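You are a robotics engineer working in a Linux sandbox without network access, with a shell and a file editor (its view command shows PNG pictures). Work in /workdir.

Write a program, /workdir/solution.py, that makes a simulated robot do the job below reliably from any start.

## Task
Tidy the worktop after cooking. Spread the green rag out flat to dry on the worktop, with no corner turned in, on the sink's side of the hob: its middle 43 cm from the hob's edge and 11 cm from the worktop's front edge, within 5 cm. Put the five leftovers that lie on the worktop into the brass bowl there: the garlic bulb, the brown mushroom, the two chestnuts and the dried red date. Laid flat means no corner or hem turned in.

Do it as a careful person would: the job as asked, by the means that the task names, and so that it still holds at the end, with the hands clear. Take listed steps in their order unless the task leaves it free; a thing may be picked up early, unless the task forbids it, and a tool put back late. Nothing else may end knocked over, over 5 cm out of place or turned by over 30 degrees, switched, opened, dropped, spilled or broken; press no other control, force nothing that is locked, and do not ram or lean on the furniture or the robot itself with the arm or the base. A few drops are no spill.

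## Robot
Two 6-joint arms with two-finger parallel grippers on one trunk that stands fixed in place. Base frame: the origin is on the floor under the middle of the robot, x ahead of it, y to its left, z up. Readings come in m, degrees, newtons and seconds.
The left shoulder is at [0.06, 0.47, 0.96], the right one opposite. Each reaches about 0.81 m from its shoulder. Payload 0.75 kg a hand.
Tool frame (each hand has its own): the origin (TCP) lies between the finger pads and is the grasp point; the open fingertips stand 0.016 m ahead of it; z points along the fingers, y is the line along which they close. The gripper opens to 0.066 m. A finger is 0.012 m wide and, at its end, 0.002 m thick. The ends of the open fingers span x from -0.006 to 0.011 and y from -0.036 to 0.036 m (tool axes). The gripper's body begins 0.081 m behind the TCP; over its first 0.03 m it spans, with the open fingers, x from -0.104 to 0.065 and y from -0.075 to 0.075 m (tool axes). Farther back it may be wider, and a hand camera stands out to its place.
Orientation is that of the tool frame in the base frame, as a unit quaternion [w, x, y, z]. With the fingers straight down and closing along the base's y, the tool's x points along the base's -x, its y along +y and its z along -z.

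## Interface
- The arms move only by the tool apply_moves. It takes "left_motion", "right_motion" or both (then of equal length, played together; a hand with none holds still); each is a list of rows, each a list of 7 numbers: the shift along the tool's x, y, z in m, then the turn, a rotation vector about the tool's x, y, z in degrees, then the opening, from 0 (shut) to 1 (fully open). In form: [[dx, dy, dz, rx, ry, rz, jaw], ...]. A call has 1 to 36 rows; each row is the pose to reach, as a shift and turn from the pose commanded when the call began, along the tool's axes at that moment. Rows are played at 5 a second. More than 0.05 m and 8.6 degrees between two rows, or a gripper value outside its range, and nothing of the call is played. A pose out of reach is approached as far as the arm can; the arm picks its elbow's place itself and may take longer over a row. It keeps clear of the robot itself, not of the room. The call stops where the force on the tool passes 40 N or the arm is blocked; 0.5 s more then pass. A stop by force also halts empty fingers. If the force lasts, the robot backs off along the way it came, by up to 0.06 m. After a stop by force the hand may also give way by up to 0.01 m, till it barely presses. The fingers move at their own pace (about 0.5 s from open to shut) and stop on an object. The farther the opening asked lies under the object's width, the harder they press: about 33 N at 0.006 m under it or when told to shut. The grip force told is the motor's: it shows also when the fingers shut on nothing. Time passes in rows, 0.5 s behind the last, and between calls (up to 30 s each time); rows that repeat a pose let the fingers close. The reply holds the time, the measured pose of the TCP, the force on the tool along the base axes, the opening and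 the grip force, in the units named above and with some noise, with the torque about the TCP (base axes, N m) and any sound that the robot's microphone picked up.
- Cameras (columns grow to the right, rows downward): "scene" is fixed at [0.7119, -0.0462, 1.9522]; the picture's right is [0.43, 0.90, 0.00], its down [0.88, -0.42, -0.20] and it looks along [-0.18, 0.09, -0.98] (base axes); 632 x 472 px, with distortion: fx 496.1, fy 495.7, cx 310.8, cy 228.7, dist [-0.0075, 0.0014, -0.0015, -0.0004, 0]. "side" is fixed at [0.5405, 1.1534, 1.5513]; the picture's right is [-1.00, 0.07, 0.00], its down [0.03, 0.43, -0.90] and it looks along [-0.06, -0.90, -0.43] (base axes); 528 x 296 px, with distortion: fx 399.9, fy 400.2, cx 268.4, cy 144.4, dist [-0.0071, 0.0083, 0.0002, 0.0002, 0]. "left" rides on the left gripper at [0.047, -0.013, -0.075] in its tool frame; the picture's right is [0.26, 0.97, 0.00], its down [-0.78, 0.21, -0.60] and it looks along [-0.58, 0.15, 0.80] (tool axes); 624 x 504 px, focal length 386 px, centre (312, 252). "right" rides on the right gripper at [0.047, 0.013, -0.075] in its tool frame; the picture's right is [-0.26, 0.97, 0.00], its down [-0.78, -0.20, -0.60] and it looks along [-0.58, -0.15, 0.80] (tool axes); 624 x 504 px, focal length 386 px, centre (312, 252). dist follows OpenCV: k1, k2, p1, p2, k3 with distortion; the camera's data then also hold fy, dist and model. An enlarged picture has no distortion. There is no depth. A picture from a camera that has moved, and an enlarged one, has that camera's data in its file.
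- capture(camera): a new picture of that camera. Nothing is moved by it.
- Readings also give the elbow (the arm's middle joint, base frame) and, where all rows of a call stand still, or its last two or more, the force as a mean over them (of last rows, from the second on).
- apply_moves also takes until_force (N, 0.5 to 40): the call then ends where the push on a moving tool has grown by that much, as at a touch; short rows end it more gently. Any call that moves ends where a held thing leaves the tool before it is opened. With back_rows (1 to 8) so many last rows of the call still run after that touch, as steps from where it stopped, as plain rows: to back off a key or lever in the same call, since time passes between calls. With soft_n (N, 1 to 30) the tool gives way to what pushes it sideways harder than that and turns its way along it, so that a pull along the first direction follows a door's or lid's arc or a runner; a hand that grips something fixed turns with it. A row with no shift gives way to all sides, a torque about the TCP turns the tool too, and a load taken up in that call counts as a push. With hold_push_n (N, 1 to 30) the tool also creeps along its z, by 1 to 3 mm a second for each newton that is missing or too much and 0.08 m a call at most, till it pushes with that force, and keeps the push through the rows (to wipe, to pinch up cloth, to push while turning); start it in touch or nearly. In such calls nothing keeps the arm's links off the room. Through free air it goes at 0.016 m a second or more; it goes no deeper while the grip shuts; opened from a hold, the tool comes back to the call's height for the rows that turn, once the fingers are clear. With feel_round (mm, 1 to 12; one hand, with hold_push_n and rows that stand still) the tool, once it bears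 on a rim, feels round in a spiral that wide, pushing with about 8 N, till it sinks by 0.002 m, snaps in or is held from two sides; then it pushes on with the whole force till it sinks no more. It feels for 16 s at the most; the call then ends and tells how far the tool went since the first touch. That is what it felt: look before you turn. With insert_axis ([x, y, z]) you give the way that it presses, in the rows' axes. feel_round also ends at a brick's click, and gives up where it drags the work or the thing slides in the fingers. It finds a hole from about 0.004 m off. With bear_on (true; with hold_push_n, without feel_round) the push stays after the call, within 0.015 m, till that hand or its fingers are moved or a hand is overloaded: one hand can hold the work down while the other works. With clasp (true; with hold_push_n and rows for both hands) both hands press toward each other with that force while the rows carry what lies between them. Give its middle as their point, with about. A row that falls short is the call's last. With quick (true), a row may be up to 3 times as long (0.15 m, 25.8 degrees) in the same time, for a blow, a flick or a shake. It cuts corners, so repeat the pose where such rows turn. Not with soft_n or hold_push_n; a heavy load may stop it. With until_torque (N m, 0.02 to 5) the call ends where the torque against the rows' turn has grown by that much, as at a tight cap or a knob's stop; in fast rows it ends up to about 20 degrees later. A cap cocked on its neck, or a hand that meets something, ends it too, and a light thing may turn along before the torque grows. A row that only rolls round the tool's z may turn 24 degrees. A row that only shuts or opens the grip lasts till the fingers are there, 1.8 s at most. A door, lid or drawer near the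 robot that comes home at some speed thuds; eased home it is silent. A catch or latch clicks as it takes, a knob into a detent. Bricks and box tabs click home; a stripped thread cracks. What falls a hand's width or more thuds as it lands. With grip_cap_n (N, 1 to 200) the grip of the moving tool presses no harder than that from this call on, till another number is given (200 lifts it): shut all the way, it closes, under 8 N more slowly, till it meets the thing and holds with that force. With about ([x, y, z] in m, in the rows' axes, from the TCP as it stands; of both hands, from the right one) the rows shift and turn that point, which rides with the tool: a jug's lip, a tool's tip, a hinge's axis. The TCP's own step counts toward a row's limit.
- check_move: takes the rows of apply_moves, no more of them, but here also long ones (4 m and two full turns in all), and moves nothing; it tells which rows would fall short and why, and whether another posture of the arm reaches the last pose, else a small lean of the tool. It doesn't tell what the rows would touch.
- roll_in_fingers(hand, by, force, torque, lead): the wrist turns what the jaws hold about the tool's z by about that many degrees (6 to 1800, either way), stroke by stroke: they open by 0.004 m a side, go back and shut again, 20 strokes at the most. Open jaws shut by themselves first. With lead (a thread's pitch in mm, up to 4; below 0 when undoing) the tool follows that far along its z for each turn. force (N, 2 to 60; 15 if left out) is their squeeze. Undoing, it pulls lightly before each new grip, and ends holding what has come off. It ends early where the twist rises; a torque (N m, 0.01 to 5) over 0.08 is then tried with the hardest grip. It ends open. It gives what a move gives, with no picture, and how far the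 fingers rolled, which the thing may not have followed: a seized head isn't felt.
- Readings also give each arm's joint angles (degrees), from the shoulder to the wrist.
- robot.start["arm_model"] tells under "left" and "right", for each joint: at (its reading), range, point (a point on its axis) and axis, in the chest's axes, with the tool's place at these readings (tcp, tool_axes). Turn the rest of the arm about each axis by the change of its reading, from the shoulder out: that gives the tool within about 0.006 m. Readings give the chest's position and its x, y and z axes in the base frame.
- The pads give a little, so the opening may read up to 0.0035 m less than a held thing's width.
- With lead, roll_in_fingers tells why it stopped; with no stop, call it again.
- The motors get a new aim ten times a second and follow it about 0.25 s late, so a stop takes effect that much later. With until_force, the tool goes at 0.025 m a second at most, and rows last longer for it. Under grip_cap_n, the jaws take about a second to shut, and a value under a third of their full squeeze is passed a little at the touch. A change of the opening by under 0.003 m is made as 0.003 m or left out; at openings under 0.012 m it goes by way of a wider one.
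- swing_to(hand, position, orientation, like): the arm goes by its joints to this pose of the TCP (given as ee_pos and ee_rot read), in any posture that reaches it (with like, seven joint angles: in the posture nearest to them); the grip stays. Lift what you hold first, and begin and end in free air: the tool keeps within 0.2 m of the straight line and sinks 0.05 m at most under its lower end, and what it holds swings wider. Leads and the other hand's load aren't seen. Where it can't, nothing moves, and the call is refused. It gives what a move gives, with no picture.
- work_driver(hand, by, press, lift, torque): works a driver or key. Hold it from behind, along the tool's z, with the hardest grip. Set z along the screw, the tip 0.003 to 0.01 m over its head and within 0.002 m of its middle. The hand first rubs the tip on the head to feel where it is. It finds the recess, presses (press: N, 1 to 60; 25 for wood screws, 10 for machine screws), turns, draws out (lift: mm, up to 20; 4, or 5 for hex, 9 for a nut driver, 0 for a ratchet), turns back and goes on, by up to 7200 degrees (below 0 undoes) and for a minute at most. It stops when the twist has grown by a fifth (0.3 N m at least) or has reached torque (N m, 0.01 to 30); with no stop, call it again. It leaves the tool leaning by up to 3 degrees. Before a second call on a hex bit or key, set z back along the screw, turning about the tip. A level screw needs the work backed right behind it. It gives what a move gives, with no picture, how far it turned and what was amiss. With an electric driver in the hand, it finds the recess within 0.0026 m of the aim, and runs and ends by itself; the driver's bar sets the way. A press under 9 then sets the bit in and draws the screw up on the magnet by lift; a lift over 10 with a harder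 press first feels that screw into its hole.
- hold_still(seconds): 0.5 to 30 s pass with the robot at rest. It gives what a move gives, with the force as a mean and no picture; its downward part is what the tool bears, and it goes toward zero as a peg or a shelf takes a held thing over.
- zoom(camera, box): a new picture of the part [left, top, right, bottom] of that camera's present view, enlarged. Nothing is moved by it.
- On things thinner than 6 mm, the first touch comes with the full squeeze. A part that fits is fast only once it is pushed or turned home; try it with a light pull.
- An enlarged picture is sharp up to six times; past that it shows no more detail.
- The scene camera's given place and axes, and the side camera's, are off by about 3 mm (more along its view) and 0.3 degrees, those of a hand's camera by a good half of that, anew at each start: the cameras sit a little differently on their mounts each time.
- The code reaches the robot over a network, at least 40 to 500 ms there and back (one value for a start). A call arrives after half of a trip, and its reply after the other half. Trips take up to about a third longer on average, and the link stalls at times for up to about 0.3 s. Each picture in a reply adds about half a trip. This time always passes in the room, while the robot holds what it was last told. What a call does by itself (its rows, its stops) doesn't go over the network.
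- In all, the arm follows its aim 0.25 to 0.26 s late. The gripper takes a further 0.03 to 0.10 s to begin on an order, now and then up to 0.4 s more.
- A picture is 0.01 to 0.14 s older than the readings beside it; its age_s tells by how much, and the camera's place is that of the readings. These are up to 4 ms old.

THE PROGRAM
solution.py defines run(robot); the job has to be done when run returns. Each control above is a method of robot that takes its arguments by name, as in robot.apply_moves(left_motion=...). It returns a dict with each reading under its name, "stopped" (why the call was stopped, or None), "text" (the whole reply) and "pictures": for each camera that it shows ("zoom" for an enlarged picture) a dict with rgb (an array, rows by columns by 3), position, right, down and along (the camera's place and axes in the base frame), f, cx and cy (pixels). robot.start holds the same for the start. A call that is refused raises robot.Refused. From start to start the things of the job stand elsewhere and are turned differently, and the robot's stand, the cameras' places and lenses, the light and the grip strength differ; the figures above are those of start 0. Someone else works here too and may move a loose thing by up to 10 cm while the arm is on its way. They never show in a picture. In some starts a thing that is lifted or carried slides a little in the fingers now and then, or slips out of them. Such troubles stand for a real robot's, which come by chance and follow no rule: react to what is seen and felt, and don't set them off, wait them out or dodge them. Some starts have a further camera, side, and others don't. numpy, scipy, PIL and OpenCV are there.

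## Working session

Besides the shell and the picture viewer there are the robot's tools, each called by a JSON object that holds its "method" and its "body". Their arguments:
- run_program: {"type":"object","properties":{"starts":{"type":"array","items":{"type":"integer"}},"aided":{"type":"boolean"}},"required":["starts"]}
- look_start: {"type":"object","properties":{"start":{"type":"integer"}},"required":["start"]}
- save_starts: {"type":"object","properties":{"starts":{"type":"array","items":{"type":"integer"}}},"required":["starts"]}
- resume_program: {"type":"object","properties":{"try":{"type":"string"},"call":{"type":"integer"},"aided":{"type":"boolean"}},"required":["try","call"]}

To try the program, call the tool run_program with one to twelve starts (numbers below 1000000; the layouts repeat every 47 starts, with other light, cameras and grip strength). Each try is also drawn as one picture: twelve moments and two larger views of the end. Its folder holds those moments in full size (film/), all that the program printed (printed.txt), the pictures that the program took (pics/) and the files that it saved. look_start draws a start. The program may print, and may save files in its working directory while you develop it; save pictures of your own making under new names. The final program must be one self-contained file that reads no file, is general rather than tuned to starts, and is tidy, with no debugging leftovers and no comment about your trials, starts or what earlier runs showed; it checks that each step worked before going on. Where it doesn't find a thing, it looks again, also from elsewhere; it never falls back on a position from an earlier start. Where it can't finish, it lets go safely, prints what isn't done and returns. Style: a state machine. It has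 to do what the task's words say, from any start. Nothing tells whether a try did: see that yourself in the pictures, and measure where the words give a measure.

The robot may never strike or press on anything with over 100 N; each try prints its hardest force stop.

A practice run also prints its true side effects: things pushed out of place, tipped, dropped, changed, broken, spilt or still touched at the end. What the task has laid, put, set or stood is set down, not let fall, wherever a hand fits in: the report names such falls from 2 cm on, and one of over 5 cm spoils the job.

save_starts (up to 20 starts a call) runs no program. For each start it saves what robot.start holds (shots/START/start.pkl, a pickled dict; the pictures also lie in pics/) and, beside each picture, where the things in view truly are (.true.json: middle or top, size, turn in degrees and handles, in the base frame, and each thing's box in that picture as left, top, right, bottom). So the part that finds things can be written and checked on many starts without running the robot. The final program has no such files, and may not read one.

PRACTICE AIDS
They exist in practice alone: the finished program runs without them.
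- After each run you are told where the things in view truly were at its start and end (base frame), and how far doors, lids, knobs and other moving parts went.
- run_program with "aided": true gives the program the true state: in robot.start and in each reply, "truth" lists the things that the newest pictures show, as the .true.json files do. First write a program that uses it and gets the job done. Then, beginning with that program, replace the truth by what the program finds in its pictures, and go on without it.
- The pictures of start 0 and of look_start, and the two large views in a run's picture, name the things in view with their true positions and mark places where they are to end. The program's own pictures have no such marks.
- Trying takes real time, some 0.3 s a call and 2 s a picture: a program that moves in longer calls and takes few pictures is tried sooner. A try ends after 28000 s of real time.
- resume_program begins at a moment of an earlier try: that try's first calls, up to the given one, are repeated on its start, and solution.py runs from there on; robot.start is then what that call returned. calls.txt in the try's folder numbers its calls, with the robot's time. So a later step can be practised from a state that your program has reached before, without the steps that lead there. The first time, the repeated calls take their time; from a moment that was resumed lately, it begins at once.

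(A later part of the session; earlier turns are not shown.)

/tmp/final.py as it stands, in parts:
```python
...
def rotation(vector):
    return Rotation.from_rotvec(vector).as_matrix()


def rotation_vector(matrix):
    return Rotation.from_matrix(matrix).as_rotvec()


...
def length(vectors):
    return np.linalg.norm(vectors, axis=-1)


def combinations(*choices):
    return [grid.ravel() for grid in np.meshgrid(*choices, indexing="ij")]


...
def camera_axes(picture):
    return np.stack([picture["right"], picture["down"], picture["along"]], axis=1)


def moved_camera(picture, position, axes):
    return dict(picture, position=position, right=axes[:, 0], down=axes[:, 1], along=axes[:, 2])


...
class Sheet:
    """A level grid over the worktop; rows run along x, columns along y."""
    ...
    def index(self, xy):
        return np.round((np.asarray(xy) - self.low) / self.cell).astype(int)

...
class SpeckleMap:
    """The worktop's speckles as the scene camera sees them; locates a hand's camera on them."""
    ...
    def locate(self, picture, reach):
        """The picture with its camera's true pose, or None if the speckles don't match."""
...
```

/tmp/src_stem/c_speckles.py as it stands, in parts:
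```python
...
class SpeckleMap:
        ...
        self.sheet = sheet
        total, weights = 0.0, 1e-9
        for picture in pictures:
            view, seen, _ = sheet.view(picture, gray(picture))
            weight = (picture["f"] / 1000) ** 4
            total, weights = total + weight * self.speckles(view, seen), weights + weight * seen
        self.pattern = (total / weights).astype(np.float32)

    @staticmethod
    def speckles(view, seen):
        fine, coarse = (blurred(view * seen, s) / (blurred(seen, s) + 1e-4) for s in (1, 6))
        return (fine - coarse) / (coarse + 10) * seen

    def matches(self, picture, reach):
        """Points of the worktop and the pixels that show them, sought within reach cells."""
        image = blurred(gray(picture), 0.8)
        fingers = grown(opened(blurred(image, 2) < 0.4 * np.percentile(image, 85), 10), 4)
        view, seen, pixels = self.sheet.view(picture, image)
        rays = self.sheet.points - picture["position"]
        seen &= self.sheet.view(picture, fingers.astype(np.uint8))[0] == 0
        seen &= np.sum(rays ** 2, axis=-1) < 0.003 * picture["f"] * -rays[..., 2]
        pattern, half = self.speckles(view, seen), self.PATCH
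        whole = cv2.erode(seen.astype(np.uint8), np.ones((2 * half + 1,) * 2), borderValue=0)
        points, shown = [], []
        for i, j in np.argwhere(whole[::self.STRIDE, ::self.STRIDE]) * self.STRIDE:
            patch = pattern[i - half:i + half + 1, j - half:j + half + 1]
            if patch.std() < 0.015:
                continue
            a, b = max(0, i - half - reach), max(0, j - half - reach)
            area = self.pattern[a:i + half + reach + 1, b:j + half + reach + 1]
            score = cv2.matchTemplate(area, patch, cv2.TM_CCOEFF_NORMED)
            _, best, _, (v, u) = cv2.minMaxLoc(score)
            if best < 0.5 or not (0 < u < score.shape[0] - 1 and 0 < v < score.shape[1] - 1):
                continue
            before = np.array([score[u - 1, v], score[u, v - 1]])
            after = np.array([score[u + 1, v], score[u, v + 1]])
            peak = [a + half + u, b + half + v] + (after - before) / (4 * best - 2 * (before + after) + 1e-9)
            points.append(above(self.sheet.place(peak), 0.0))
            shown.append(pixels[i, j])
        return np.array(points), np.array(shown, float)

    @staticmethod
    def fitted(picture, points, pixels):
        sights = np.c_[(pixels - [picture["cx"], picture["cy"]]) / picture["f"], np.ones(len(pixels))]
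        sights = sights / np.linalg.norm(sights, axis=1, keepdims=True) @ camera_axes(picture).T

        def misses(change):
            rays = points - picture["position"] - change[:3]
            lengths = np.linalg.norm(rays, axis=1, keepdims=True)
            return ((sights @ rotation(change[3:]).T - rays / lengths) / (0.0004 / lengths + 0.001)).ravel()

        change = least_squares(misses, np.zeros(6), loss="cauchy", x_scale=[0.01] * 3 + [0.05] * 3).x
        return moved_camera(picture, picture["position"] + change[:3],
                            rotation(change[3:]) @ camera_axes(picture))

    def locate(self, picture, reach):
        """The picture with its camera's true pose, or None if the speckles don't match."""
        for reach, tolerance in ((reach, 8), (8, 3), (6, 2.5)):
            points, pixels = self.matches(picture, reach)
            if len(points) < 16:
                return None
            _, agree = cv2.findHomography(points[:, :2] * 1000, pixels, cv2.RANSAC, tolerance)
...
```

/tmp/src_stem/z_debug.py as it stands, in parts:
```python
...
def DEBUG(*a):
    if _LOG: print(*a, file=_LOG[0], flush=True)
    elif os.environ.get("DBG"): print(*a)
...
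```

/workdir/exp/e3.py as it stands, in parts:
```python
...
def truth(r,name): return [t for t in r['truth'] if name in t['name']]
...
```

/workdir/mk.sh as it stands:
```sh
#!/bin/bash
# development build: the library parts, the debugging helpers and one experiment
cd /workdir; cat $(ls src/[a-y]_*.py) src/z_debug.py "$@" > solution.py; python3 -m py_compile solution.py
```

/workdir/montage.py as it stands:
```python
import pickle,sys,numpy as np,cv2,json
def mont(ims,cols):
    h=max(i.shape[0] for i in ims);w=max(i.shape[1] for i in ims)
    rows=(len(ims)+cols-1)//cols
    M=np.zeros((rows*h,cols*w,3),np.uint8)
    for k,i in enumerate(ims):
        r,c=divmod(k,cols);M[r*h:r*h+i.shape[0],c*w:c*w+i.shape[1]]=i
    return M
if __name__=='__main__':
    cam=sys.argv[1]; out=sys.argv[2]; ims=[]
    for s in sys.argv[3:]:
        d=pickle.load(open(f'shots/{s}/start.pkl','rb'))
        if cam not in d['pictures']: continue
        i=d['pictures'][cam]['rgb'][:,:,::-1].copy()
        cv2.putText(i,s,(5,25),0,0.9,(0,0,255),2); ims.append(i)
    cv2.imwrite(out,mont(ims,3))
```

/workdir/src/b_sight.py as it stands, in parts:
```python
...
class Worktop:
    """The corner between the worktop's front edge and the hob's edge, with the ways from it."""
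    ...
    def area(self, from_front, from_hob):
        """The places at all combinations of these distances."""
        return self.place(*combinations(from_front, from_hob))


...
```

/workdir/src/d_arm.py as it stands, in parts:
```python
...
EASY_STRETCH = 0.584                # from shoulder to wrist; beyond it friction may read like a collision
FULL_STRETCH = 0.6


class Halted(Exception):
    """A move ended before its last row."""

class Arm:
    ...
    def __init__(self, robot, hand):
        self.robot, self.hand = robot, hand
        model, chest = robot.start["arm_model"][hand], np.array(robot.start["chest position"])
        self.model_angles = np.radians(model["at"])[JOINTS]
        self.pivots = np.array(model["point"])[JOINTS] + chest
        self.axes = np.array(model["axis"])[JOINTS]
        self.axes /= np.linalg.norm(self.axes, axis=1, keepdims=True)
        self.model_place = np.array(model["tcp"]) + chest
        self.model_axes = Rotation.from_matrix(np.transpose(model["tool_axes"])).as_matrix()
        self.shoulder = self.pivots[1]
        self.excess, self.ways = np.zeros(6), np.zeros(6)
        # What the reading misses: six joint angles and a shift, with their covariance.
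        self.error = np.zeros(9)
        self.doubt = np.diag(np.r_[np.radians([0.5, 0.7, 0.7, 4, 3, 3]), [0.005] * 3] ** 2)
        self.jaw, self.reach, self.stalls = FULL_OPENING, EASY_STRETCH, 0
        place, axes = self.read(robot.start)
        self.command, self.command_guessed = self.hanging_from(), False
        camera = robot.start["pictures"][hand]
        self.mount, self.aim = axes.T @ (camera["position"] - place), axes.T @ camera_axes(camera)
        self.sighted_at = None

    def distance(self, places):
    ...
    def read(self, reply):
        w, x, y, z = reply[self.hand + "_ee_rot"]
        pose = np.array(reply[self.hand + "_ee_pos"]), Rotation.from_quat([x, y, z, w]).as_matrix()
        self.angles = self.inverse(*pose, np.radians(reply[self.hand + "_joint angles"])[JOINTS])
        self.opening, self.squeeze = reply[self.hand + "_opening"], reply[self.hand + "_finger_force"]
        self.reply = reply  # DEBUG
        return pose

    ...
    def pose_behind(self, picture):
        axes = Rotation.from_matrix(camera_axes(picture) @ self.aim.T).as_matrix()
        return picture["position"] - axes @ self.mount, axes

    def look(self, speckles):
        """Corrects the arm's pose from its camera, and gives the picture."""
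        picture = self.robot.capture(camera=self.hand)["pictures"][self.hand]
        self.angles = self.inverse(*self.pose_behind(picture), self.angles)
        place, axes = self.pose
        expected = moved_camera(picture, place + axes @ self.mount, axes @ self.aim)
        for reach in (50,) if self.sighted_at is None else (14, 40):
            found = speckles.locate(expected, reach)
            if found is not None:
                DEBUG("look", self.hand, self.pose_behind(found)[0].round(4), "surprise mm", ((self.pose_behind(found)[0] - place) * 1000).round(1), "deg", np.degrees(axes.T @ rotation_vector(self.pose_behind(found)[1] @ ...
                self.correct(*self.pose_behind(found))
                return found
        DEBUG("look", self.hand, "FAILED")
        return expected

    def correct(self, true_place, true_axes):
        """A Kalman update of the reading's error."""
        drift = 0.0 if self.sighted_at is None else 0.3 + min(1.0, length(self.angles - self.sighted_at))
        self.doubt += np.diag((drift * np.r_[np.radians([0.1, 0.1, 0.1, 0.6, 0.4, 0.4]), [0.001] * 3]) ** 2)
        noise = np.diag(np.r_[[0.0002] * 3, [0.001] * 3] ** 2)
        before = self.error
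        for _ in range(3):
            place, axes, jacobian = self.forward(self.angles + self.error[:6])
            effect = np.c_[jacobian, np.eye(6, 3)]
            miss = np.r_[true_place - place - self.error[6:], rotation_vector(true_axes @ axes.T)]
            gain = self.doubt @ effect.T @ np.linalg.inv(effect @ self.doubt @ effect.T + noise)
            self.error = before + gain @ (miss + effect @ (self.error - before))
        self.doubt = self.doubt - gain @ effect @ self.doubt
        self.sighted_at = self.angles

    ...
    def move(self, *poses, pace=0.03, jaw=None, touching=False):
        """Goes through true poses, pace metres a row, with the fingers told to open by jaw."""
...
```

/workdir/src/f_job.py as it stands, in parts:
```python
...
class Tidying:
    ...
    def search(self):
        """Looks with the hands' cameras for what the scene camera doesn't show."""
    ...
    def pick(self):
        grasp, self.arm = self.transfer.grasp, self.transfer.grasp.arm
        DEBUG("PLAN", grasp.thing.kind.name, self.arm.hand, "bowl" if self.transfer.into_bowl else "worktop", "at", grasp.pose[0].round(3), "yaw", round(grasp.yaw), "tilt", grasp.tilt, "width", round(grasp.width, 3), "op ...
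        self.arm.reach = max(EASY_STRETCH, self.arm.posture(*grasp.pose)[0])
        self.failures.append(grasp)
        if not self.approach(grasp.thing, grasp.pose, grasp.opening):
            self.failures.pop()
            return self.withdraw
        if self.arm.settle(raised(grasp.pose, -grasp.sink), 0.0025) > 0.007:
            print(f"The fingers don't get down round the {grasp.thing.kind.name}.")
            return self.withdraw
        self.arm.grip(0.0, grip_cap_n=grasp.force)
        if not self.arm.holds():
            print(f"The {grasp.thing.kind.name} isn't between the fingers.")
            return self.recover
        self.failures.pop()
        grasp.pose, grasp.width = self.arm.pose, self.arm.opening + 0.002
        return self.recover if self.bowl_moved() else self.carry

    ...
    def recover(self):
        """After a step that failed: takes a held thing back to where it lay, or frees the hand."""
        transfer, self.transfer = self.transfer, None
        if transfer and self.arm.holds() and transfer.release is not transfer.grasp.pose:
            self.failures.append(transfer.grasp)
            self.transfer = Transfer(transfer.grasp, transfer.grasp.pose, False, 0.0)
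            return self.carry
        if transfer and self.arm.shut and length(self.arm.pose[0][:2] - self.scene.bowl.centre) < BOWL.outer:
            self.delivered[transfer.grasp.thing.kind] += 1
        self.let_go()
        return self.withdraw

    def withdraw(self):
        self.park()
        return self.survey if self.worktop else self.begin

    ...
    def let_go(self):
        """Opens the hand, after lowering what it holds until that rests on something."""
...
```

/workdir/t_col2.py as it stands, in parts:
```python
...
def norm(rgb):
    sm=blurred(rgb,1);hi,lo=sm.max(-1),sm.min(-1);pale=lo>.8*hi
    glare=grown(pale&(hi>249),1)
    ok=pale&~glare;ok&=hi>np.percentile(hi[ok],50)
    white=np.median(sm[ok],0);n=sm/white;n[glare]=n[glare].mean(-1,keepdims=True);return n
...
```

View /workdir/v/r612.png

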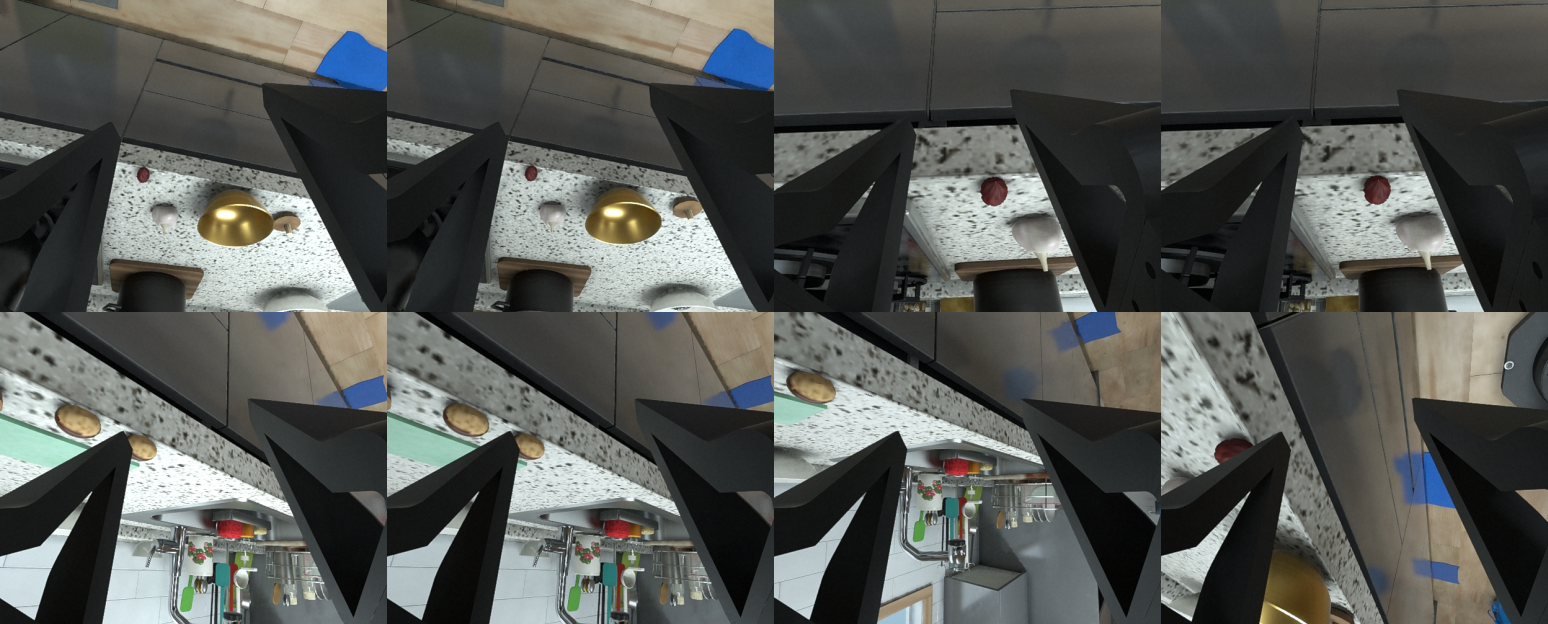

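```bash
cd /workdir && cat lib.py; cat runs/050_start612/pics/035_right.json | head -c 900; echo; cat runs/050_start612/pics/031_scene.json | head -c 900; ls shots/0 shots/0/pics 2>/dev/null | head -30
```

```text
import glob
exec(''.join(open(f).read() for f in sorted(glob.glob('/workdir/src/[a-y]_*.py')))+open('/workdir/src/z_debug.py').read())
{"position": [0.2017, -0.2665, 1.1558], "right": [-0.2558, 0.9667, 0.003], "down": [0.7694, 0.2017, 0.6061], "along": [0.5853, 0.1573, -0.7954], "f": 386.1, "cx": 312.0, "cy": 252.0, "age_s": 0.026}
{"position": [0.142, 0.0047, 1.9012], "right": [0.1381, -0.9904, 0.0], "down": [-0.9298, -0.1296, -0.3445], "along": [0.3412, 0.0476, -0.9388], "f": 644.1, "cx": 310.8, "cy": 228.7, "fy": 643.6, "dist": [-0.0075, 0.0014, -0.0015, -0.0004, 0], "model": "radial", "age_s": 0.102}shots/0:
pics
start.pkl

shots/0/pics:
000_left.json
000_left.png
000_left.true.json
000_right.json
000_right.png
000_right.true.json
000_scene.json
000_scene.png
000_scene.true.json
000_side.json
000_side.png
000_side.true.json
```

```bash
cd /workdir && cat > t_612.py <<'E'
import os; os.environ['DBG']='1'
exec(open('lib.py').read())
import json
def load(d,n):
    p=json.load(open(f'{d}/pics/{n}.json')); p={k:(np.array(v) if isinstance(v,list) else v) for k,v in p.items()}
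    p['rgb']=cv2.imread(f'{d}/pics/{n}.png')[:,:,::-1].copy(); return p
if __name__=='__main__':
    d='runs/050_start612'
    w=Worktop(load(d,'004_scene')); c=w.area((-0.04,0.33),(-0.08,0.8)); sh=Sheet(c.min(0),c.max(0))
    for pics,h in ((['005_scene','006_zoom','007_zoom','008_zoom'],'010_right'),(['031_scene','032_zoom','033_zoom','034_zoom'],'035_right')):
        sm=SpeckleMap(sh,[load(d,n) for n in pics]); p=load(d,h)
        for rep in range(1):
            f=sm.locate(p,50)
            print(h, f is not None and ((f['position']-p['position'])*1000, np.degrees(rotation_vector(camera_axes(f)@camera_axes(p).T))))
E
python3 t_612.py
```

```text
   locate 50 252 57 218.7
   locate 8 60 33 56.7
   locate 6 33 24 18.6
010_right False
   locate 50 266 57 43.7
   locate 8 115 103 36.4
   locate 6 163 158 2.3
035_right (array([-3.62697256,  6.43275042, -1.07395891]), array([-0.53804803, -4.8277419 , -1.01391171]))
```

```bash
cd /workdir && python3 - <<'E'
import glob,re,collections,numpy as np
np.set_printoptions(suppress=True,linewidth=200)
first=[];fails=collections.Counter();tot=collections.Counter();later=[]
for f in sorted(glob.glob('runs/0[2-5]*/debug.txt')):
    state=None;seen=set();loc=[]
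    for l in open(f):
        if l.startswith('STATE'): state=l.split()[1]
        elif l.startswith('   locate'): loc.append(l.split()[1:])
        elif l.startswith('look'):
            hand=l.split()[1]; tot[state]+=1
            if 'FAILED' in l:
                fails[state]+=1
                if state!='place': print(f,state,hand,loc)
            else:
                m=re.search(r'mm \[(.*?)\] deg \[(.*?)\]',l); mm=np.array(m[1].split(),float); dg=np.array(m[2].split(),float)
                if hand not in seen: first.append((np.linalg.norm(mm),np.linalg.norm(dg),int(loc[0][2])/int(loc[0][1]),float(loc[0][3]),float(loc[-1][3]),int(loc[-1][2])))
                else: later.append((np.linalg.norm(mm),np.linalg.norm(dg),float(loc[-1][3]),int(loc[-1][2])))
                seen.add(hand)
            loc=[]
print(tot,fails)
first=np.array(first);later=np.array(later);print(len(first),len(later))
for q in (0,1,5,50,95,99,100): print(q,np.percentile(first,q,axis=0).round(2),np.percentile(later,q,axis=0).round(2))
E
```

```text
runs/038_start471/debug.txt pick right [['14', '24', '24', '2.1'], ['8', '23', '23', '0.1'], ['40', '24', '24', '2.1'], ['8', '23', '23', '0.1']]
runs/044_start567/debug.txt survey right [['50', '282', '43', '284.5'], ['8', '50', '28', '33.9'], ['6', '37', '20', '67.8']]
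Counter({'pick': 455, 'place': 383, 'survey': 166, 'slide_rag': 47, 'decide': 34, 'search': 10, '_d': 2}) Counter({'place': 167, 'pick': 1, 'survey': 1})
166 762
0 [ 1.71  0.72  0.17  1.9   0.   89.  ] [ 0.  0.  0. 30.]
1 [ 1.91  0.81  0.2   2.1   0.07 95.3 ] [ 0.1   0.    0.   31.61]
5 [  2.27   1.37   0.51   3.05   0.1  114.5 ] [ 0.22  0.    0.   36.  ]
50 [  8.07   2.95   0.72   8.2    0.4  174.  ] [  1.56   0.2    0.1  130.5 ]
95 [ 14.83   5.81   0.88  16.15   0.9  278.75] [  5.87   0.67   0.6  207.  ]
99 [ 18.42   7.11   0.92  21.74   1.1  286.35] [  8.8    0.93   1.   270.24]
100 [ 22.22   8.95   0.92  25.5    1.7  287.  ] [ 13.63   1.3    2.9  459.  ]
```

```bash
cd /workdir && du -sh runs; ls -d runs/*/pics | wc -l; cat > t_locate.py <<'E'
# stress test of the first look: true pose from the runs, perturbed like the joint readings
import sys
exec(open('lib.py').read())
import json, glob, pickle, os
def load(f):
    p=json.load(open(f[:-4]+'.json')); p={k:(np.array(v) if isinstance(v,list) else v) for k,v in p.items()}
    p['rgb']=cv2.imread(f)[:,:,::-1].copy(); return p
def cases():
    for d in sorted(glob.glob('runs/0[3-5]*')):
        fs=sorted(glob.glob(d+'/pics/*.png')); fs=[f for f in fs if '/000_' not in f]
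        names=[f.split('_')[-1][:-4] for f in fs[:7]]
        if names==['scene','scene','zoom','zoom','zoom','left','right']: yield d,fs[:7]
def setup(fs):
    w=Worktop(load(fs[0])); c=w.area((-0.04,0.33),(-0.08,0.8)); sh=Sheet(c.min(0),c.max(0))
    return SpeckleMap(sh,[load(f) for f in fs[1:5]])
def turned(p,rv,shift):
    R=rotation(rv); pivot=p['position']+np.array([0.047,0,0.125])
    return moved_camera(p,pivot+R@(p['position']-pivot)+shift,R@camera_axes(p))
def off(a,b): return 1000*length(a['position']-b['position']), np.degrees(length(rotation_vector(camera_axes(a)@camera_axes(b).T)))
if __name__=='__main__':
    rng=np.random.default_rng(1); cs=list(cases()); seen=set(); cs=[c for c in cs if not (c[0].split('start')[1] in seen or seen.add(c[0].split('start')[1]))]
    print(len(cs)); truth=pickle.load(open('v/truth_first.pkl','rb')) if os.path.exists('v/truth_first.pkl') else {}
    res=Counter(); t0=time.time(); n=0
    part=int(sys.argv[2]) if len(sys.argv)>2 else 0
    for d,fs in cs[part::int(sys.argv[1])]:
        sm=setup(fs)
        for f in fs[5:]:
            p=load(f)
            if f not in truth:
                t=sm.locate(p,50)
                if t is not None: t=sm.locate(t,14)
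                truth[f]=t and (t['position'],camera_axes(t))
            if truth[f] is None: print('no truth',f); continue
            t=moved_camera(p,*truth[f])
            for deg in (4,7,10,13):
                v=rng.normal(size=3); q=turned(t,np.radians(deg)*v/length(v),rng.normal(size=3)*0.004)
                r=FIRST(sm,q) if 'FIRST' in globals() else sm.locate(q,FIRST_REACH if 'FIRST_REACH' in globals() else 50); n+=1
                e=None if r is None else off(r,t)
                k='fail' if r is None else 'ok' if e[0]<3 and e[1]<0.5 else 'WRONG'
                if k=='WRONG': print(f,deg,np.round(e,1))
                res[deg,k]+=1
    if part==0: pickle.dump(truth,open('v/truth_first.pkl','wb'))
    print(sorted(res.items()),(time.time()-t0)/n)
E
timeout 550 python3 t_locate.py 2 2>&1 | tail -30
```

```text
5.8G	runs
181
59
runs/030_start343/pics/008_left.png 4 [6.  0.8]
runs/044_start567/pics/008_left.png 4 [42.3  6.2]
runs/048_start486/pics/010_right.png 4 [44.7  8.9]
runs/048_start496/pics/008_left.png 7 [30.9  3.7]
runs/050_start639/pics/008_left.png 13 [69.7 17.2]
[((4, 'WRONG'), 3), ((4, 'fail'), 2), ((4, 'ok'), 55), ((7, 'WRONG'), 1), ((7, 'fail'), 33), ((7, 'ok'), 26), ((10, 'fail'), 50), ((10, 'ok'), 10), ((13, 'WRONG'), 1), ((13, 'fail'), 55), ((13, 'ok'), 4)] 0.4645706375439962
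```

```bash
cd /workdir && rm -rf src_bak2 && cp -r src src_bak2 && python3 - <<'E'
s=open('src/c_speckles.py').read()
i=s.index('    @staticmethod\n    def fitted')
s=s[:i]+'''    @staticmethod
    def fitted(picture, points, pixels, scatter):
        """The picture with its camera moved, no more than need be, to show the points within scatter pixels."""
        sights = np.c_[(pixels - [picture["cx"], picture["cy"]]) / picture["f"], np.ones(len(pixels))]
        sights = sights / length(sights)[:, None] @ camera_axes(picture).T
        likely = np.repeat([0.012, 0.08], 3)

        def misses(change):
            rays = points - picture["position"] - change[:3]
            lengths = length(rays)[:, None]
            off = (sights @ rotation(change[3:]).T - rays / lengths) / (scatter * (0.0004 / lengths + 0.001))
            return np.r_[np.arcsinh(off).ravel(), change / likely]

        change = least_squares(misses, np.zeros(6), x_scale=likely).x
        return moved_camera(picture, picture["position"] + change[:3], rotation(change[3:]) @ camera_axes(picture))

    def locate(self, expected, reach):
        """The picture with its camera's true pose, or None if the speckles give none near the expected one."""
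        picture = expected
        for reach, tolerance in ((reach, 8), (10, 4), (8, 3), (6, 2.5), (6, 2.5)):
            points, pixels = self.matches(picture, reach)
            if len(points) < 16:
                return None
            _, agree = cv2.findHomography(points[:, :2] * 1000, pixels, cv2.RANSAC, tolerance)
            if agree is None or agree.sum() < 12:
                return None
            before, agree = picture, agree.ravel() > 0
            picture = self.fitted(picture, points[agree], pixels[agree], 4 if tolerance == 8 else 1)
            DEBUG("   locate", reach, len(points), agree.sum(), (length(picture["position"] - before["position"]) * 1000).round(1))
            if length(picture["position"] - expected["position"]) > 0.045:
                return None
            if tolerance < 8 and length(picture["position"] - before["position"]) < 0.001:
                return picture if agree.sum() >= max(30, 0.7 * len(points)) else None
        return None

    def seek(self, picture):
        """Locates a camera whose aim may be far off, by trying aims all round the given one."""
        aims = np.transpose(combinations([-4, 0, 4], [-8, -4, 0, 4, 8], [0]))
        aims = np.transpose(combinations([-9, -6, -3, 0, 3, 6, 9], [-7, 0, 7], [0]))
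        for aim in sorted(aims, key=length):
            axes = camera_axes(picture) @ rotation(np.radians(aim))
            found = self.locate(moved_camera(picture, picture["position"], axes), 40)
            if found is not None:
                return found
        return None
'''
open('src/c_speckles.py','w').write(s)
t=open('t_locate.py').read()
t=t.replace("r=FIRST(sm,q) if 'FIRST' in globals() else sm.locate(q,FIRST_REACH if 'FIRST_REACH' in globals() else 50)","r=sm.seek(q) if os.environ.get('SEEK') else sm.locate(q,50)").replace("t=sm.locate(p,50)","t=sm.seek(p)")
open('t_locate.py','w').write(t)
E
rm v/truth_first.pkl; (timeout 560 python3 t_locate.py 2 0 2>&1 | tail -10) & (SEEK=1 timeout 560 python3 t_locate.py 2 1 2>&1 | tail -10); wait
```

```text
59
[((4, 'fail'), 5), ((4, 'ok'), 55), ((7, 'fail'), 34), ((7, 'ok'), 26), ((10, 'fail'), 51), ((10, 'ok'), 9), ((13, 'fail'), 55), ((13, 'ok'), 5)] 0.5056215157111486
59
[((4, 'ok'), 58), ((7, 'ok'), 58), ((10, 'ok'), 58), ((13, 'fail'), 17), ((13, 'ok'), 41)] 1.428009604585582
```

```bash
cd /workdir && python3 - <<'E'
import glob,re,collections,numpy as np
for f in sorted(glob.glob('runs/0[2-5]*/debug.txt')):
    state=None;seen=set();loc=[]
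    for l in open(f):
        if l.startswith('STATE'): state=l.split()[1]
        elif l.startswith('   locate'): loc.append(l.split()[1:])
        elif l.startswith('look'):
            if 'FAILED' not in l:
                m=re.search(r'mm \[(.*?)\] deg \[(.*?)\]',l); mm=np.array(m[1].split(),float)
                if any(x[0]=='40' for x in loc) or (loc[0][0]=='14' and np.linalg.norm(mm)>8): print(f[5:18],state,[' '.join(x) for x in loc],l[l.index('surprise'):].strip())
            loc=[]
E
```

```text
020_start25/d pick ['14 48 44 9.2', '8 63 62 0.2'] surprise mm [-6.8 -7.1  2.3] deg [0.6 0.1 0.3]
020_start307/ pick ['40 62 60 9.9', '8 63 63 0.2'] surprise mm [-2.9  5.3 -8.1] deg [-0.7  0.6 -0.2]
030_start343/ pick ['14 98 91 8.0', '8 164 163 0.2'] surprise mm [-1.3 -5.2 -6. ] deg [ 0.8 -0.1 -0.4]
039_start473/ pick ['14 189 185 7.6', '8 181 181 0.1'] surprise mm [-5.7 -5.6 -0.5] deg [ 0.6  0.  -0.2]
039_start479/ place ['14 43 33 0.5', '8 33 30 3.0', '6 30 29 1.1', '40 65 31 2.0', '8 32 30 2.5', '6 33 30 1.9'] surprise mm [ 1.   1.2 -1.5] deg [ 0.6  0.2 -0.3]
039_start482/ slide_rag ['40 184 133 11.7', '8 141 134 0.3'] surprise mm [-2.4  9.4 -7.3] deg [-1.1  0.2  0.2]
039_start488/ pick ['14 145 145 8.1', '8 147 147 0.1'] surprise mm [-0.6  8.7 -1. ] deg [-0.7 -0.1  0.1]
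044_start575/ pick ['14 128 113 7.9', '8 134 128 0.7'] surprise mm [-5.1  5.8  2.9] deg [-0.8  0.2 -0.1]
048_start484/ pick ['14 101 92 8.8', '8 169 169 0.2'] surprise mm [ 1.  -4.8 -7. ] deg [ 0.6 -0.2 -0.8]
048_start495/ pick ['14 38 24 31.2', '40 204 203 14.0', '8 189 189 0.2'] surprise mm [ -7.6   2.2 -11.1] deg [ 0.2 -0.1  0.7]
048_start496/ pick ['14 109 109 11.1', '8 196 196 0.3'] surprise mm [-9.3 -7.3 -1.8] deg [ 0.9 -0.1 -0.2]
048_start501/ pick ['14 89 87 8.6', '8 182 182 0.2'] surprise mm [ 1.6  7.5 -4.5] deg [-0.8 -0.4  0. ]
048_start504/ pick ['14 41 28 22.9', '8 93 85 14.3', '6 164 164 0.7'] surprise mm [-0.6 -7.4 -8.9] deg [ 0.4 -0.5 -0.8]
048_start512/ pick ['40 153 148 9.2', '8 142 142 0.3'] surprise mm [-5.4 -0.3 -7. ] deg [ 0.2 -0.4  0.2]
048_start515/ place ['14 36 32 3.5', '8 33 29 0.7', '40 60 32 1.4', '8 34 32 0.8'] surprise mm [-1.7 -0.2  0.6] deg [-0.1  0.   0.1]
```

```bash
cd /workdir && python3 - <<'E'
s=open('src/c_speckles.py').read()
i=s.index('    def locate(self')
s=s[:i]+'''    def locate(self, expected, reach):
        """The picture with its camera's true pose, or None if the speckles give none within reach of that expected."""
        picture = expected
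        for span, tolerance in ((reach, 8), (10, 4), (8, 3), (6, 2.5), (6, 2.5)):
            points, pixels = self.matches(picture, span)
            if len(points) < 16:
                return None
            _, agree = cv2.findHomography(points[:, :2] * 1000, pixels, cv2.RANSAC, tolerance)
            if agree is None or agree.sum() < 12:
                return None
            before, agree = picture, agree.ravel() > 0
            picture = self.fitted(picture, points[agree], pixels[agree], 4 if tolerance == 8 else 1)
            DEBUG("   locate", span, len(points), agree.sum(), (length(picture["position"] - before["position"]) * 1000).round(1))
            if length(picture["position"] - expected["position"]) > (reach + 6) * self.sheet.cell:
                return None
            if tolerance < 8 and length(picture["position"] - before["position"]) < 0.001:
                return picture if agree.sum() >= max(30, 0.7 * len(points)) else None
        return None

    def seek(self, picture):
        """Locates a camera whose aim may be far off, by trying aims all round the given one."""
        for aim in sorted(np.transpose(combinations([-8, -4, 0, 4, 8], [-7, 0, 7], [-8, 0, 8])), key=length):
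            axes = camera_axes(picture) @ rotation(np.radians(aim))
            found = self.locate(moved_camera(picture, picture["position"], axes), 40)
            if found is not None:
                return found
        return None
'''
s=s.replace('''"""The picture with its camera moved, no more than need be, to show the points within scatter pixels."""''','''"""The picture with its camera moved to show the points at these pixels; the less, the more they scatter."""''')
open('src/c_speckles.py','w').write(s)

s=open('src/d_arm.py').read()
old=s[s.index('        for reach in (50,) if'):s.index('        noise = np.diag(')]
new='''        if self.sighted_at is None:
            found = speckles.seek(picture)
        else:
            found = speckles.locate(expected, 14) or speckles.locate(expected, 40)
        if found is None:
            DEBUG("look", self.hand, "FAILED")
            return expected
        DEBUG("look", self.hand, self.pose_behind(found)[0].round(4), "surprise mm", ((self.pose_behind(found)[0] - place) * 1000).round(1), "deg", np.degrees(axes.T @ rotation_vector(self.pose_behind(found)[1] @ axes.T)).round(1))
        self.correct(*self.pose_behind(found))
        return found

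    def correct(self, true_place, true_axes):
        """A Kalman update of the reading's error."""
        if self.sighted_at is None:
            self.error, self.doubt = np.zeros(9), np.diag(FIRST_DOUBT ** 2)
        else:
            self.doubt += np.diag(((0.3 + min(1.0, length(self.angles - self.sighted_at))) * DRIFT) ** 2)
'''
s=s.replace(old,new)
s=s.replace('''        # What the reading misses: six joint angles and a shift, with their covariance.
        self.error = np.zeros(9)
        self.doubt = np.diag(np.r_[np.radians([0.5, 0.7, 0.7, 4, 3, 3]), [0.005] * 3] ** 2)
''','''        # What the reading misses, its covariance, and the joint angles at the last look that told it.
        self.error, self.doubt, self.sighted_at = np.zeros(9), None, None
''')
s=s.replace('''axes.T @ camera_axes(camera)
        self.sighted_at = None
''','''axes.T @ camera_axes(camera)
''')
s=s.replace('''FULL_STRETCH = 0.6
''','''FULL_STRETCH = 0.6
# How far off the readings may be, as six joint angles and a shift: at first, and anew after a long move.
FIRST_DOUBT = np.r_[np.radians([0.5, 0.7, 0.7, 4, 3, 3]), [0.005] * 3]
DRIFT = np.r_[np.radians([0.1, 0.1, 0.1, 0.6, 0.4, 0.4]), [0.001] * 3]
''')
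open('src/d_arm.py','w').write(s)

s=open('src/f_job.py').read()
s=s.replace('''round the {grasp.thing.kind.name}.")
            return self.withdraw''','''round the {grasp.thing.kind.name}.")
            return self.recover''')
s=s.replace('''        self.let_go()
        return self.withdraw

    def withdraw''','''        self.let_go()
        # The arm may not be where it is thought to be, so the next survey locates it afresh.
        self.arm.sighted_at = None
        return self.withdraw

    def withdraw''')
open('src/f_job.py','w').write(s)
E
sed -n '/def look/,/def course/p' src/d_arm.py | cut -c1-130; (SEEK=1 timeout 570 python3 t_locate.py 4 2 2>&1 | tail -10) & (SEEK=1 timeout 570 python3 t_locate.py 4 1 2>&1 | tail -10); wait
```

```text
    def look(self, speckles):
        """Corrects the arm's pose from its camera, and gives the picture."""
        picture = self.robot.capture(camera=self.hand)["pictures"][self.hand]
        self.angles = self.inverse(*self.pose_behind(picture), self.angles)
        place, axes = self.pose
        expected = moved_camera(picture, place + axes @ self.mount, axes @ self.aim)
        if self.sighted_at is None:
            found = speckles.seek(picture)
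        else:
            found = speckles.locate(expected, 14) or speckles.locate(expected, 40)
        if found is None:
            DEBUG("look", self.hand, "FAILED")
            return expected
        DEBUG("look", self.hand, self.pose_behind(found)[0].round(4), "surprise mm", ((self.pose_behind(found)[0] - place) * 1000)
        self.correct(*self.pose_behind(found))
        return found

    def correct(self, true_place, true_axes):
        """A Kalman update of the reading's error."""
        if self.sighted_at is None:
            self.error, self.doubt = np.zeros(9), np.diag(FIRST_DOUBT ** 2)
        else:
            self.doubt += np.diag(((0.3 + min(1.0, length(self.angles - self.sighted_at))) * DRIFT) ** 2)
        noise = np.diag(np.r_[[0.0002] * 3, [0.001] * 3] ** 2)
        before = self.error
        for _ in range(3):
            place, axes, jacobian = self.forward(self.angles + self.error[:6])
            effect = np.c_[jacobian, np.eye(6, 3)]
            miss = np.r_[true_place - place - self.error[6:], rotation_vector(true_axes @ axes.T)]
            gain = self.doubt @ effect.T @ np.linalg.inv(effect @ self.doubt @ effect.T + noise)
            self.error = before + gain @ (miss + effect @ (self.error - before))
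        self.doubt = self.doubt - gain @ effect @ self.doubt
        self.sighted_at = self.angles

    def course(self, poses, pace):
59
[((4, 'ok'), 30), ((7, 'ok'), 30), ((10, 'ok'), 30), ((13, 'fail'), 5), ((13, 'ok'), 25)] 1.5639825244744618
59
[((4, 'ok'), 30), ((7, 'ok'), 30), ((10, 'ok'), 30), ((13, 'fail'), 3), ((13, 'ok'), 27)] 1.6855813244978586
```

```bash
cd /workdir && ./mk.sh && cat t_see.py | head -70
```

```text
from lib import *
import montage,time,json,sys
from t_reg2 import load
def draw0(sc,pics,tag):
    im=np.clip(mosaic(sc.sheet,pics)*200,0,255).astype(np.uint8)[:,:,::-1].copy()
    im[~sc.bare]=im[~sc.bare]*.7+np.array([60,0,0])
    def poly(o,c,h):
        o=o+(o-sc.eye[:2])*h/(sc.eye[2]-TOP-h)
        cv2.polylines(im,[sc.sheet.index(o)[:,::-1].astype(np.int32)],True,c,1)
    for t in [sc.bowl,sc.rag]+sc.loose+getattr(sc,'gathered',[]):
        if t is not None:
            poly(t.outline,{'date':(255,255,0),'chestnut':(0,255,255),'mushroom':(255,0,0),'garlic':(0,0,255)}.get(t.kind.name,(0,255,0)),t.base+t.kind.waist)
            if t.stem is not None: poly(circle(t.stem,.006),(0,0,255),STEM_TOP)
    poly(sc.worktop.area((0,.3),(0,.7))[[0,1,3,2]],(255,0,255),0)
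    im=im[::-1,::-1].copy();cv2.putText(im,str(tag),(5,25),0,0.9,(0,0,255),2);return im
def see(pics):
    W=Worktop(pics[0]);a=W.area((-.04,.33),(-.07,.8));sheet=Sheet(a.min(0),a.max(0));return Scene(W,sheet,pics)
def compare(sc,T,tag):
    off=np.array([t for t in T if t['name']=='worktop'][0]['top'][:2])-[0.64,-0.1]
    tr=lambda n:[np.array(t['centre'][:2]) for t in T if n in t['name']]
    bias=sc.rag.centre-tr('rag')[0];o=f"{tag} bias {(bias*1000).round()} corner {((sc.worktop.corner-bias-off-[.47,-.34])*1000).round()} ang {np.degrees(sc.worktop.inward[1]):.1f} "
    worst=0
    for t in [sc.bowl]+sc.loose:
        d=[t.centre-bias-c for c in tr(t.kind.name.replace('date','juj').replace('bowl','brass'))];d=min(d,key=np.linalg.norm) if d else np.zeros(2)+.099
        worst=max(worst,np.linalg.norm(d))
        o+=f" {t.kind.name[:4]} {(d*1000).round().astype(int)} {np.round(cv2.minAreaRect(np.float32(t.outline*1000))[1]).astype(int)}"
    bad=len(sc.loose)!=5 or worst>.007 or np.abs(sc.worktop.corner-bias-off-[.473,-.342]).max()>.008 or abs(np.degrees(sc.worktop.inward[1]))>1.1 or np.abs(bias).max()>.013
    if bad or len(sys.argv)<12: print(o+('' if len(sc.loose)==5 else '  MISSING'))
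if __name__=='__main__':
    ims=[]
    if sys.argv[1]=='z':
        for s in (2,5,8,14,18,26,34,42):
            L,sheet,pic,Z,H=load(f'006_start{s}');t=time.time();sc=see([pic]+Z);compare(sc,L[0][2]['truth'],s);ims.append(draw(sc,[pic]+Z,s))
        print(time.time()-t)
    else:
        for s in sys.argv[1:]:
            d=pickle.load(open(f'shots/{s}/start.pkl','rb'));T=json.load(open(glob.glob(f'shots/{s}/pics/*scene.true.json')[0]))['things'];pics=[d['pictures']['scene']]
            try: sc=see(pics);compare(sc,T,s);ims.append(draw(sc,pics,s))
            except Exception as e: print(s,repr(e))
    cv2.imwrite('v/a.png',montage.mont(ims[:8],2))
```

{"method": "run_program", "body": {"starts": [612]}}

```text
start 612: the program ran to its end; ended at 267 s after 140 calls; force stops 0; side effects: none; picture: runs/052_start612/film.png
truly, at the start (base frame, m): green rag middle [0.56, 0.299, 0.881], its own corners [[0.495, 0.359, 0.881], [0.528, 0.216, 0.881], [0.625, 0.24, 0.881], [0.591, 0.381, 0.881]], 100% lying open; worktop top [0.64, -0.1, 0.88], turned -90.0 degrees; dried jujube middle [0.485, -0.275, 0.888], turned -90.0 degrees; brass bowl middle [0.515, -0.114, 0.908], turned -90.0 degrees; garlic bulb middle [0.572, -0.224, 0.898], turned -169.0 degrees; shiitake mushroom middle [0.538, 0.001, 0.897], turned -56.0 degrees; chestnut middle [0.485, 0.075, 0.89], turned -90.0 degrees; chestnut middle [0.485, 0.13, 0.89], turned -90.0 degrees
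truly, at the end (base frame, m): green rag middle [0.583, 0.089, 0.881], its own corners [[0.527, 0.158, 0.881], [0.542, 0.01, 0.881], [0.64, 0.021, 0.881], [0.624, 0.166, 0.881]], 100% lying open; worktop top [0.64, -0.1, 0.88], turned -90.0 degrees; brass bowl middle [0.515, -0.114, 0.908], turned -90.0 degrees; garlic bulb middle [0.488, -0.128, 0.919], turned -162.0 degrees; shiitake mushroom middle [0.521, -0.109, 0.918], turned -51.0 degrees; chestnut middle [0.537, -0.111, 0.894], turned -97.0 degrees; chestnut middle [0.493, -0.096, 0.896], turned -112.0 degrees
truly, parts that move: top kitchen drawer slides from 0 (shut) to 400 (open) mm: 0 at the start, 0 to 0 on the way, 0 at the end; tap lever turns from 0 (shut) to 55 (open) degrees: 0 at the start, 0 to 0 on the way, 0 at the end
The rag is laid out and the leftovers are in the bowl.
```

{"method": "save_starts", "body": {"starts": [7000,7001,7002,7003,7004,7005,7006,7007,7008,7009,7010,7011,7012,7013,7014,7015,7016,7017,7018,7019]}}

```text
shots/7000: start.pkl, pics/000_scene.true.json, pics/000_right.true.json, pics/000_left.true.json, pics/000_side.true.json
shots/7001: start.pkl, pics/000_scene.true.json, pics/000_right.true.json, pics/000_left.true.json, pics/000_side.true.json
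shots/7002: start.pkl, pics/000_scene.true.json, pics/000_right.true.json, pics/000_left.true.json, pics/000_side.true.json
shots/7003: start.pkl, pics/000_scene.true.json, pics/000_right.true.json, pics/000_left.true.json, pics/000_side.true.json
shots/7004: start.pkl, pics/000_scene.true.json, pics/000_right.true.json, pics/000_left.true.json, pics/000_side.true.json
shots/7005: start.pkl, pics/000_scene.true.json, pics/000_right.true.json, pics/000_left.true.json, pics/000_side.true.json
shots/7006: start.pkl, pics/000_scene.true.json, pics/000_right.true.json, pics/000_left.true.json, pics/000_side.true.json
shots/7007: start.pkl, pics/000_scene.true.json, pics/000_right.true.json, pics/000_left.true.json, pics/000_side.true.json
shots/7008: start.pkl, pics/000_scene.true.json, pics/000_right.true.json, pics/000_left.true.json, pics/000_side.true.json
shots/7009: start.pkl, pics/000_scene.true.json, pics/000_right.true.json, pics/000_left.true.json, pics/000_side.true.json
shots/7010: start.pkl, pics/000_scene.true.json, pics/000_right.true.json, pics/000_left.true.json, pics/000_side.true.json
shots/7011: start.pkl, pics/000_scene.true.json, pics/000_right.true.json, pics/000_left.true.json, pics/000_side.true.json
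shots/7012: start.pkl, pics/000_scene.true.json, pics/000_right.true.json, pics/000_left.true.json, pics/000_side.true.json
shots/7013: start.pkl, pics/000_scene.true.json, pics/000_right.true.json, pics/000_left.true.json, pics/000_side.true.json
shots/7014: start.pkl, pics/000_scene.true.json, pics/000_right.true.json, pics/000_left.true.json, pics/000_side.true.json
shots/7015: start.pkl, pics/000_scene.true.json, pics/000_right.true.json, pics/000_left.true.json, pics/000_side.true.json
shots/7016: start.pkl, pics/000_scene.true.json, pics/000_right.true.json, pics/000_left.true.json, pics/000_side.true.json
shots/7017: start.pkl, pics/000_scene.true.json, pics/000_right.true.json, pics/000_left.true.json, pics/000_side.true.json
shots/7018: start.pkl, pics/000_scene.true.json, pics/000_right.true.json, pics/000_left.true.json, pics/000_side.true.json
shots/7019: start.pkl, pics/000_scene.true.json, pics/000_right.true.json, pics/000_left.true.json, pics/000_side.true.json
```

```bash
cd /workdir && python3 t_see.py $(seq 7000 7019) | cut -c1-260 | head -30
```

```text
7000 bias [-0. 14.] corner [ 2. -1.] ang -0.0  bowl [-2 -1] [124 124] date [-1 -1] [19 28] mush [-1 -2] [50 50] ches [-2 -1] [29 28] ches [-3 -2] [32 26] garl [-2 -3] [49 55]
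7001 bias [-16.   2.] corner [ 9. -3.] ang 0.6  bowl [ 4 -3] [124 124] date [ 7 -2] [18 23] mush [ 2 -2] [47 48] ches [-1 -2] [29 22] ches [ 0 -3] [30 22] garl [ 7 -3] [48 52]
7009 bias [ 1. -4.] corner [-1. -9.] ang -0.3  bowl [-3 -2] [124 124] date [-3 -4] [23 23] mush [-1 -3] [50 50] ches [-3 -1] [25 32] ches [-3 -2] [32 25] garl [-6 -6] [56 48]
```

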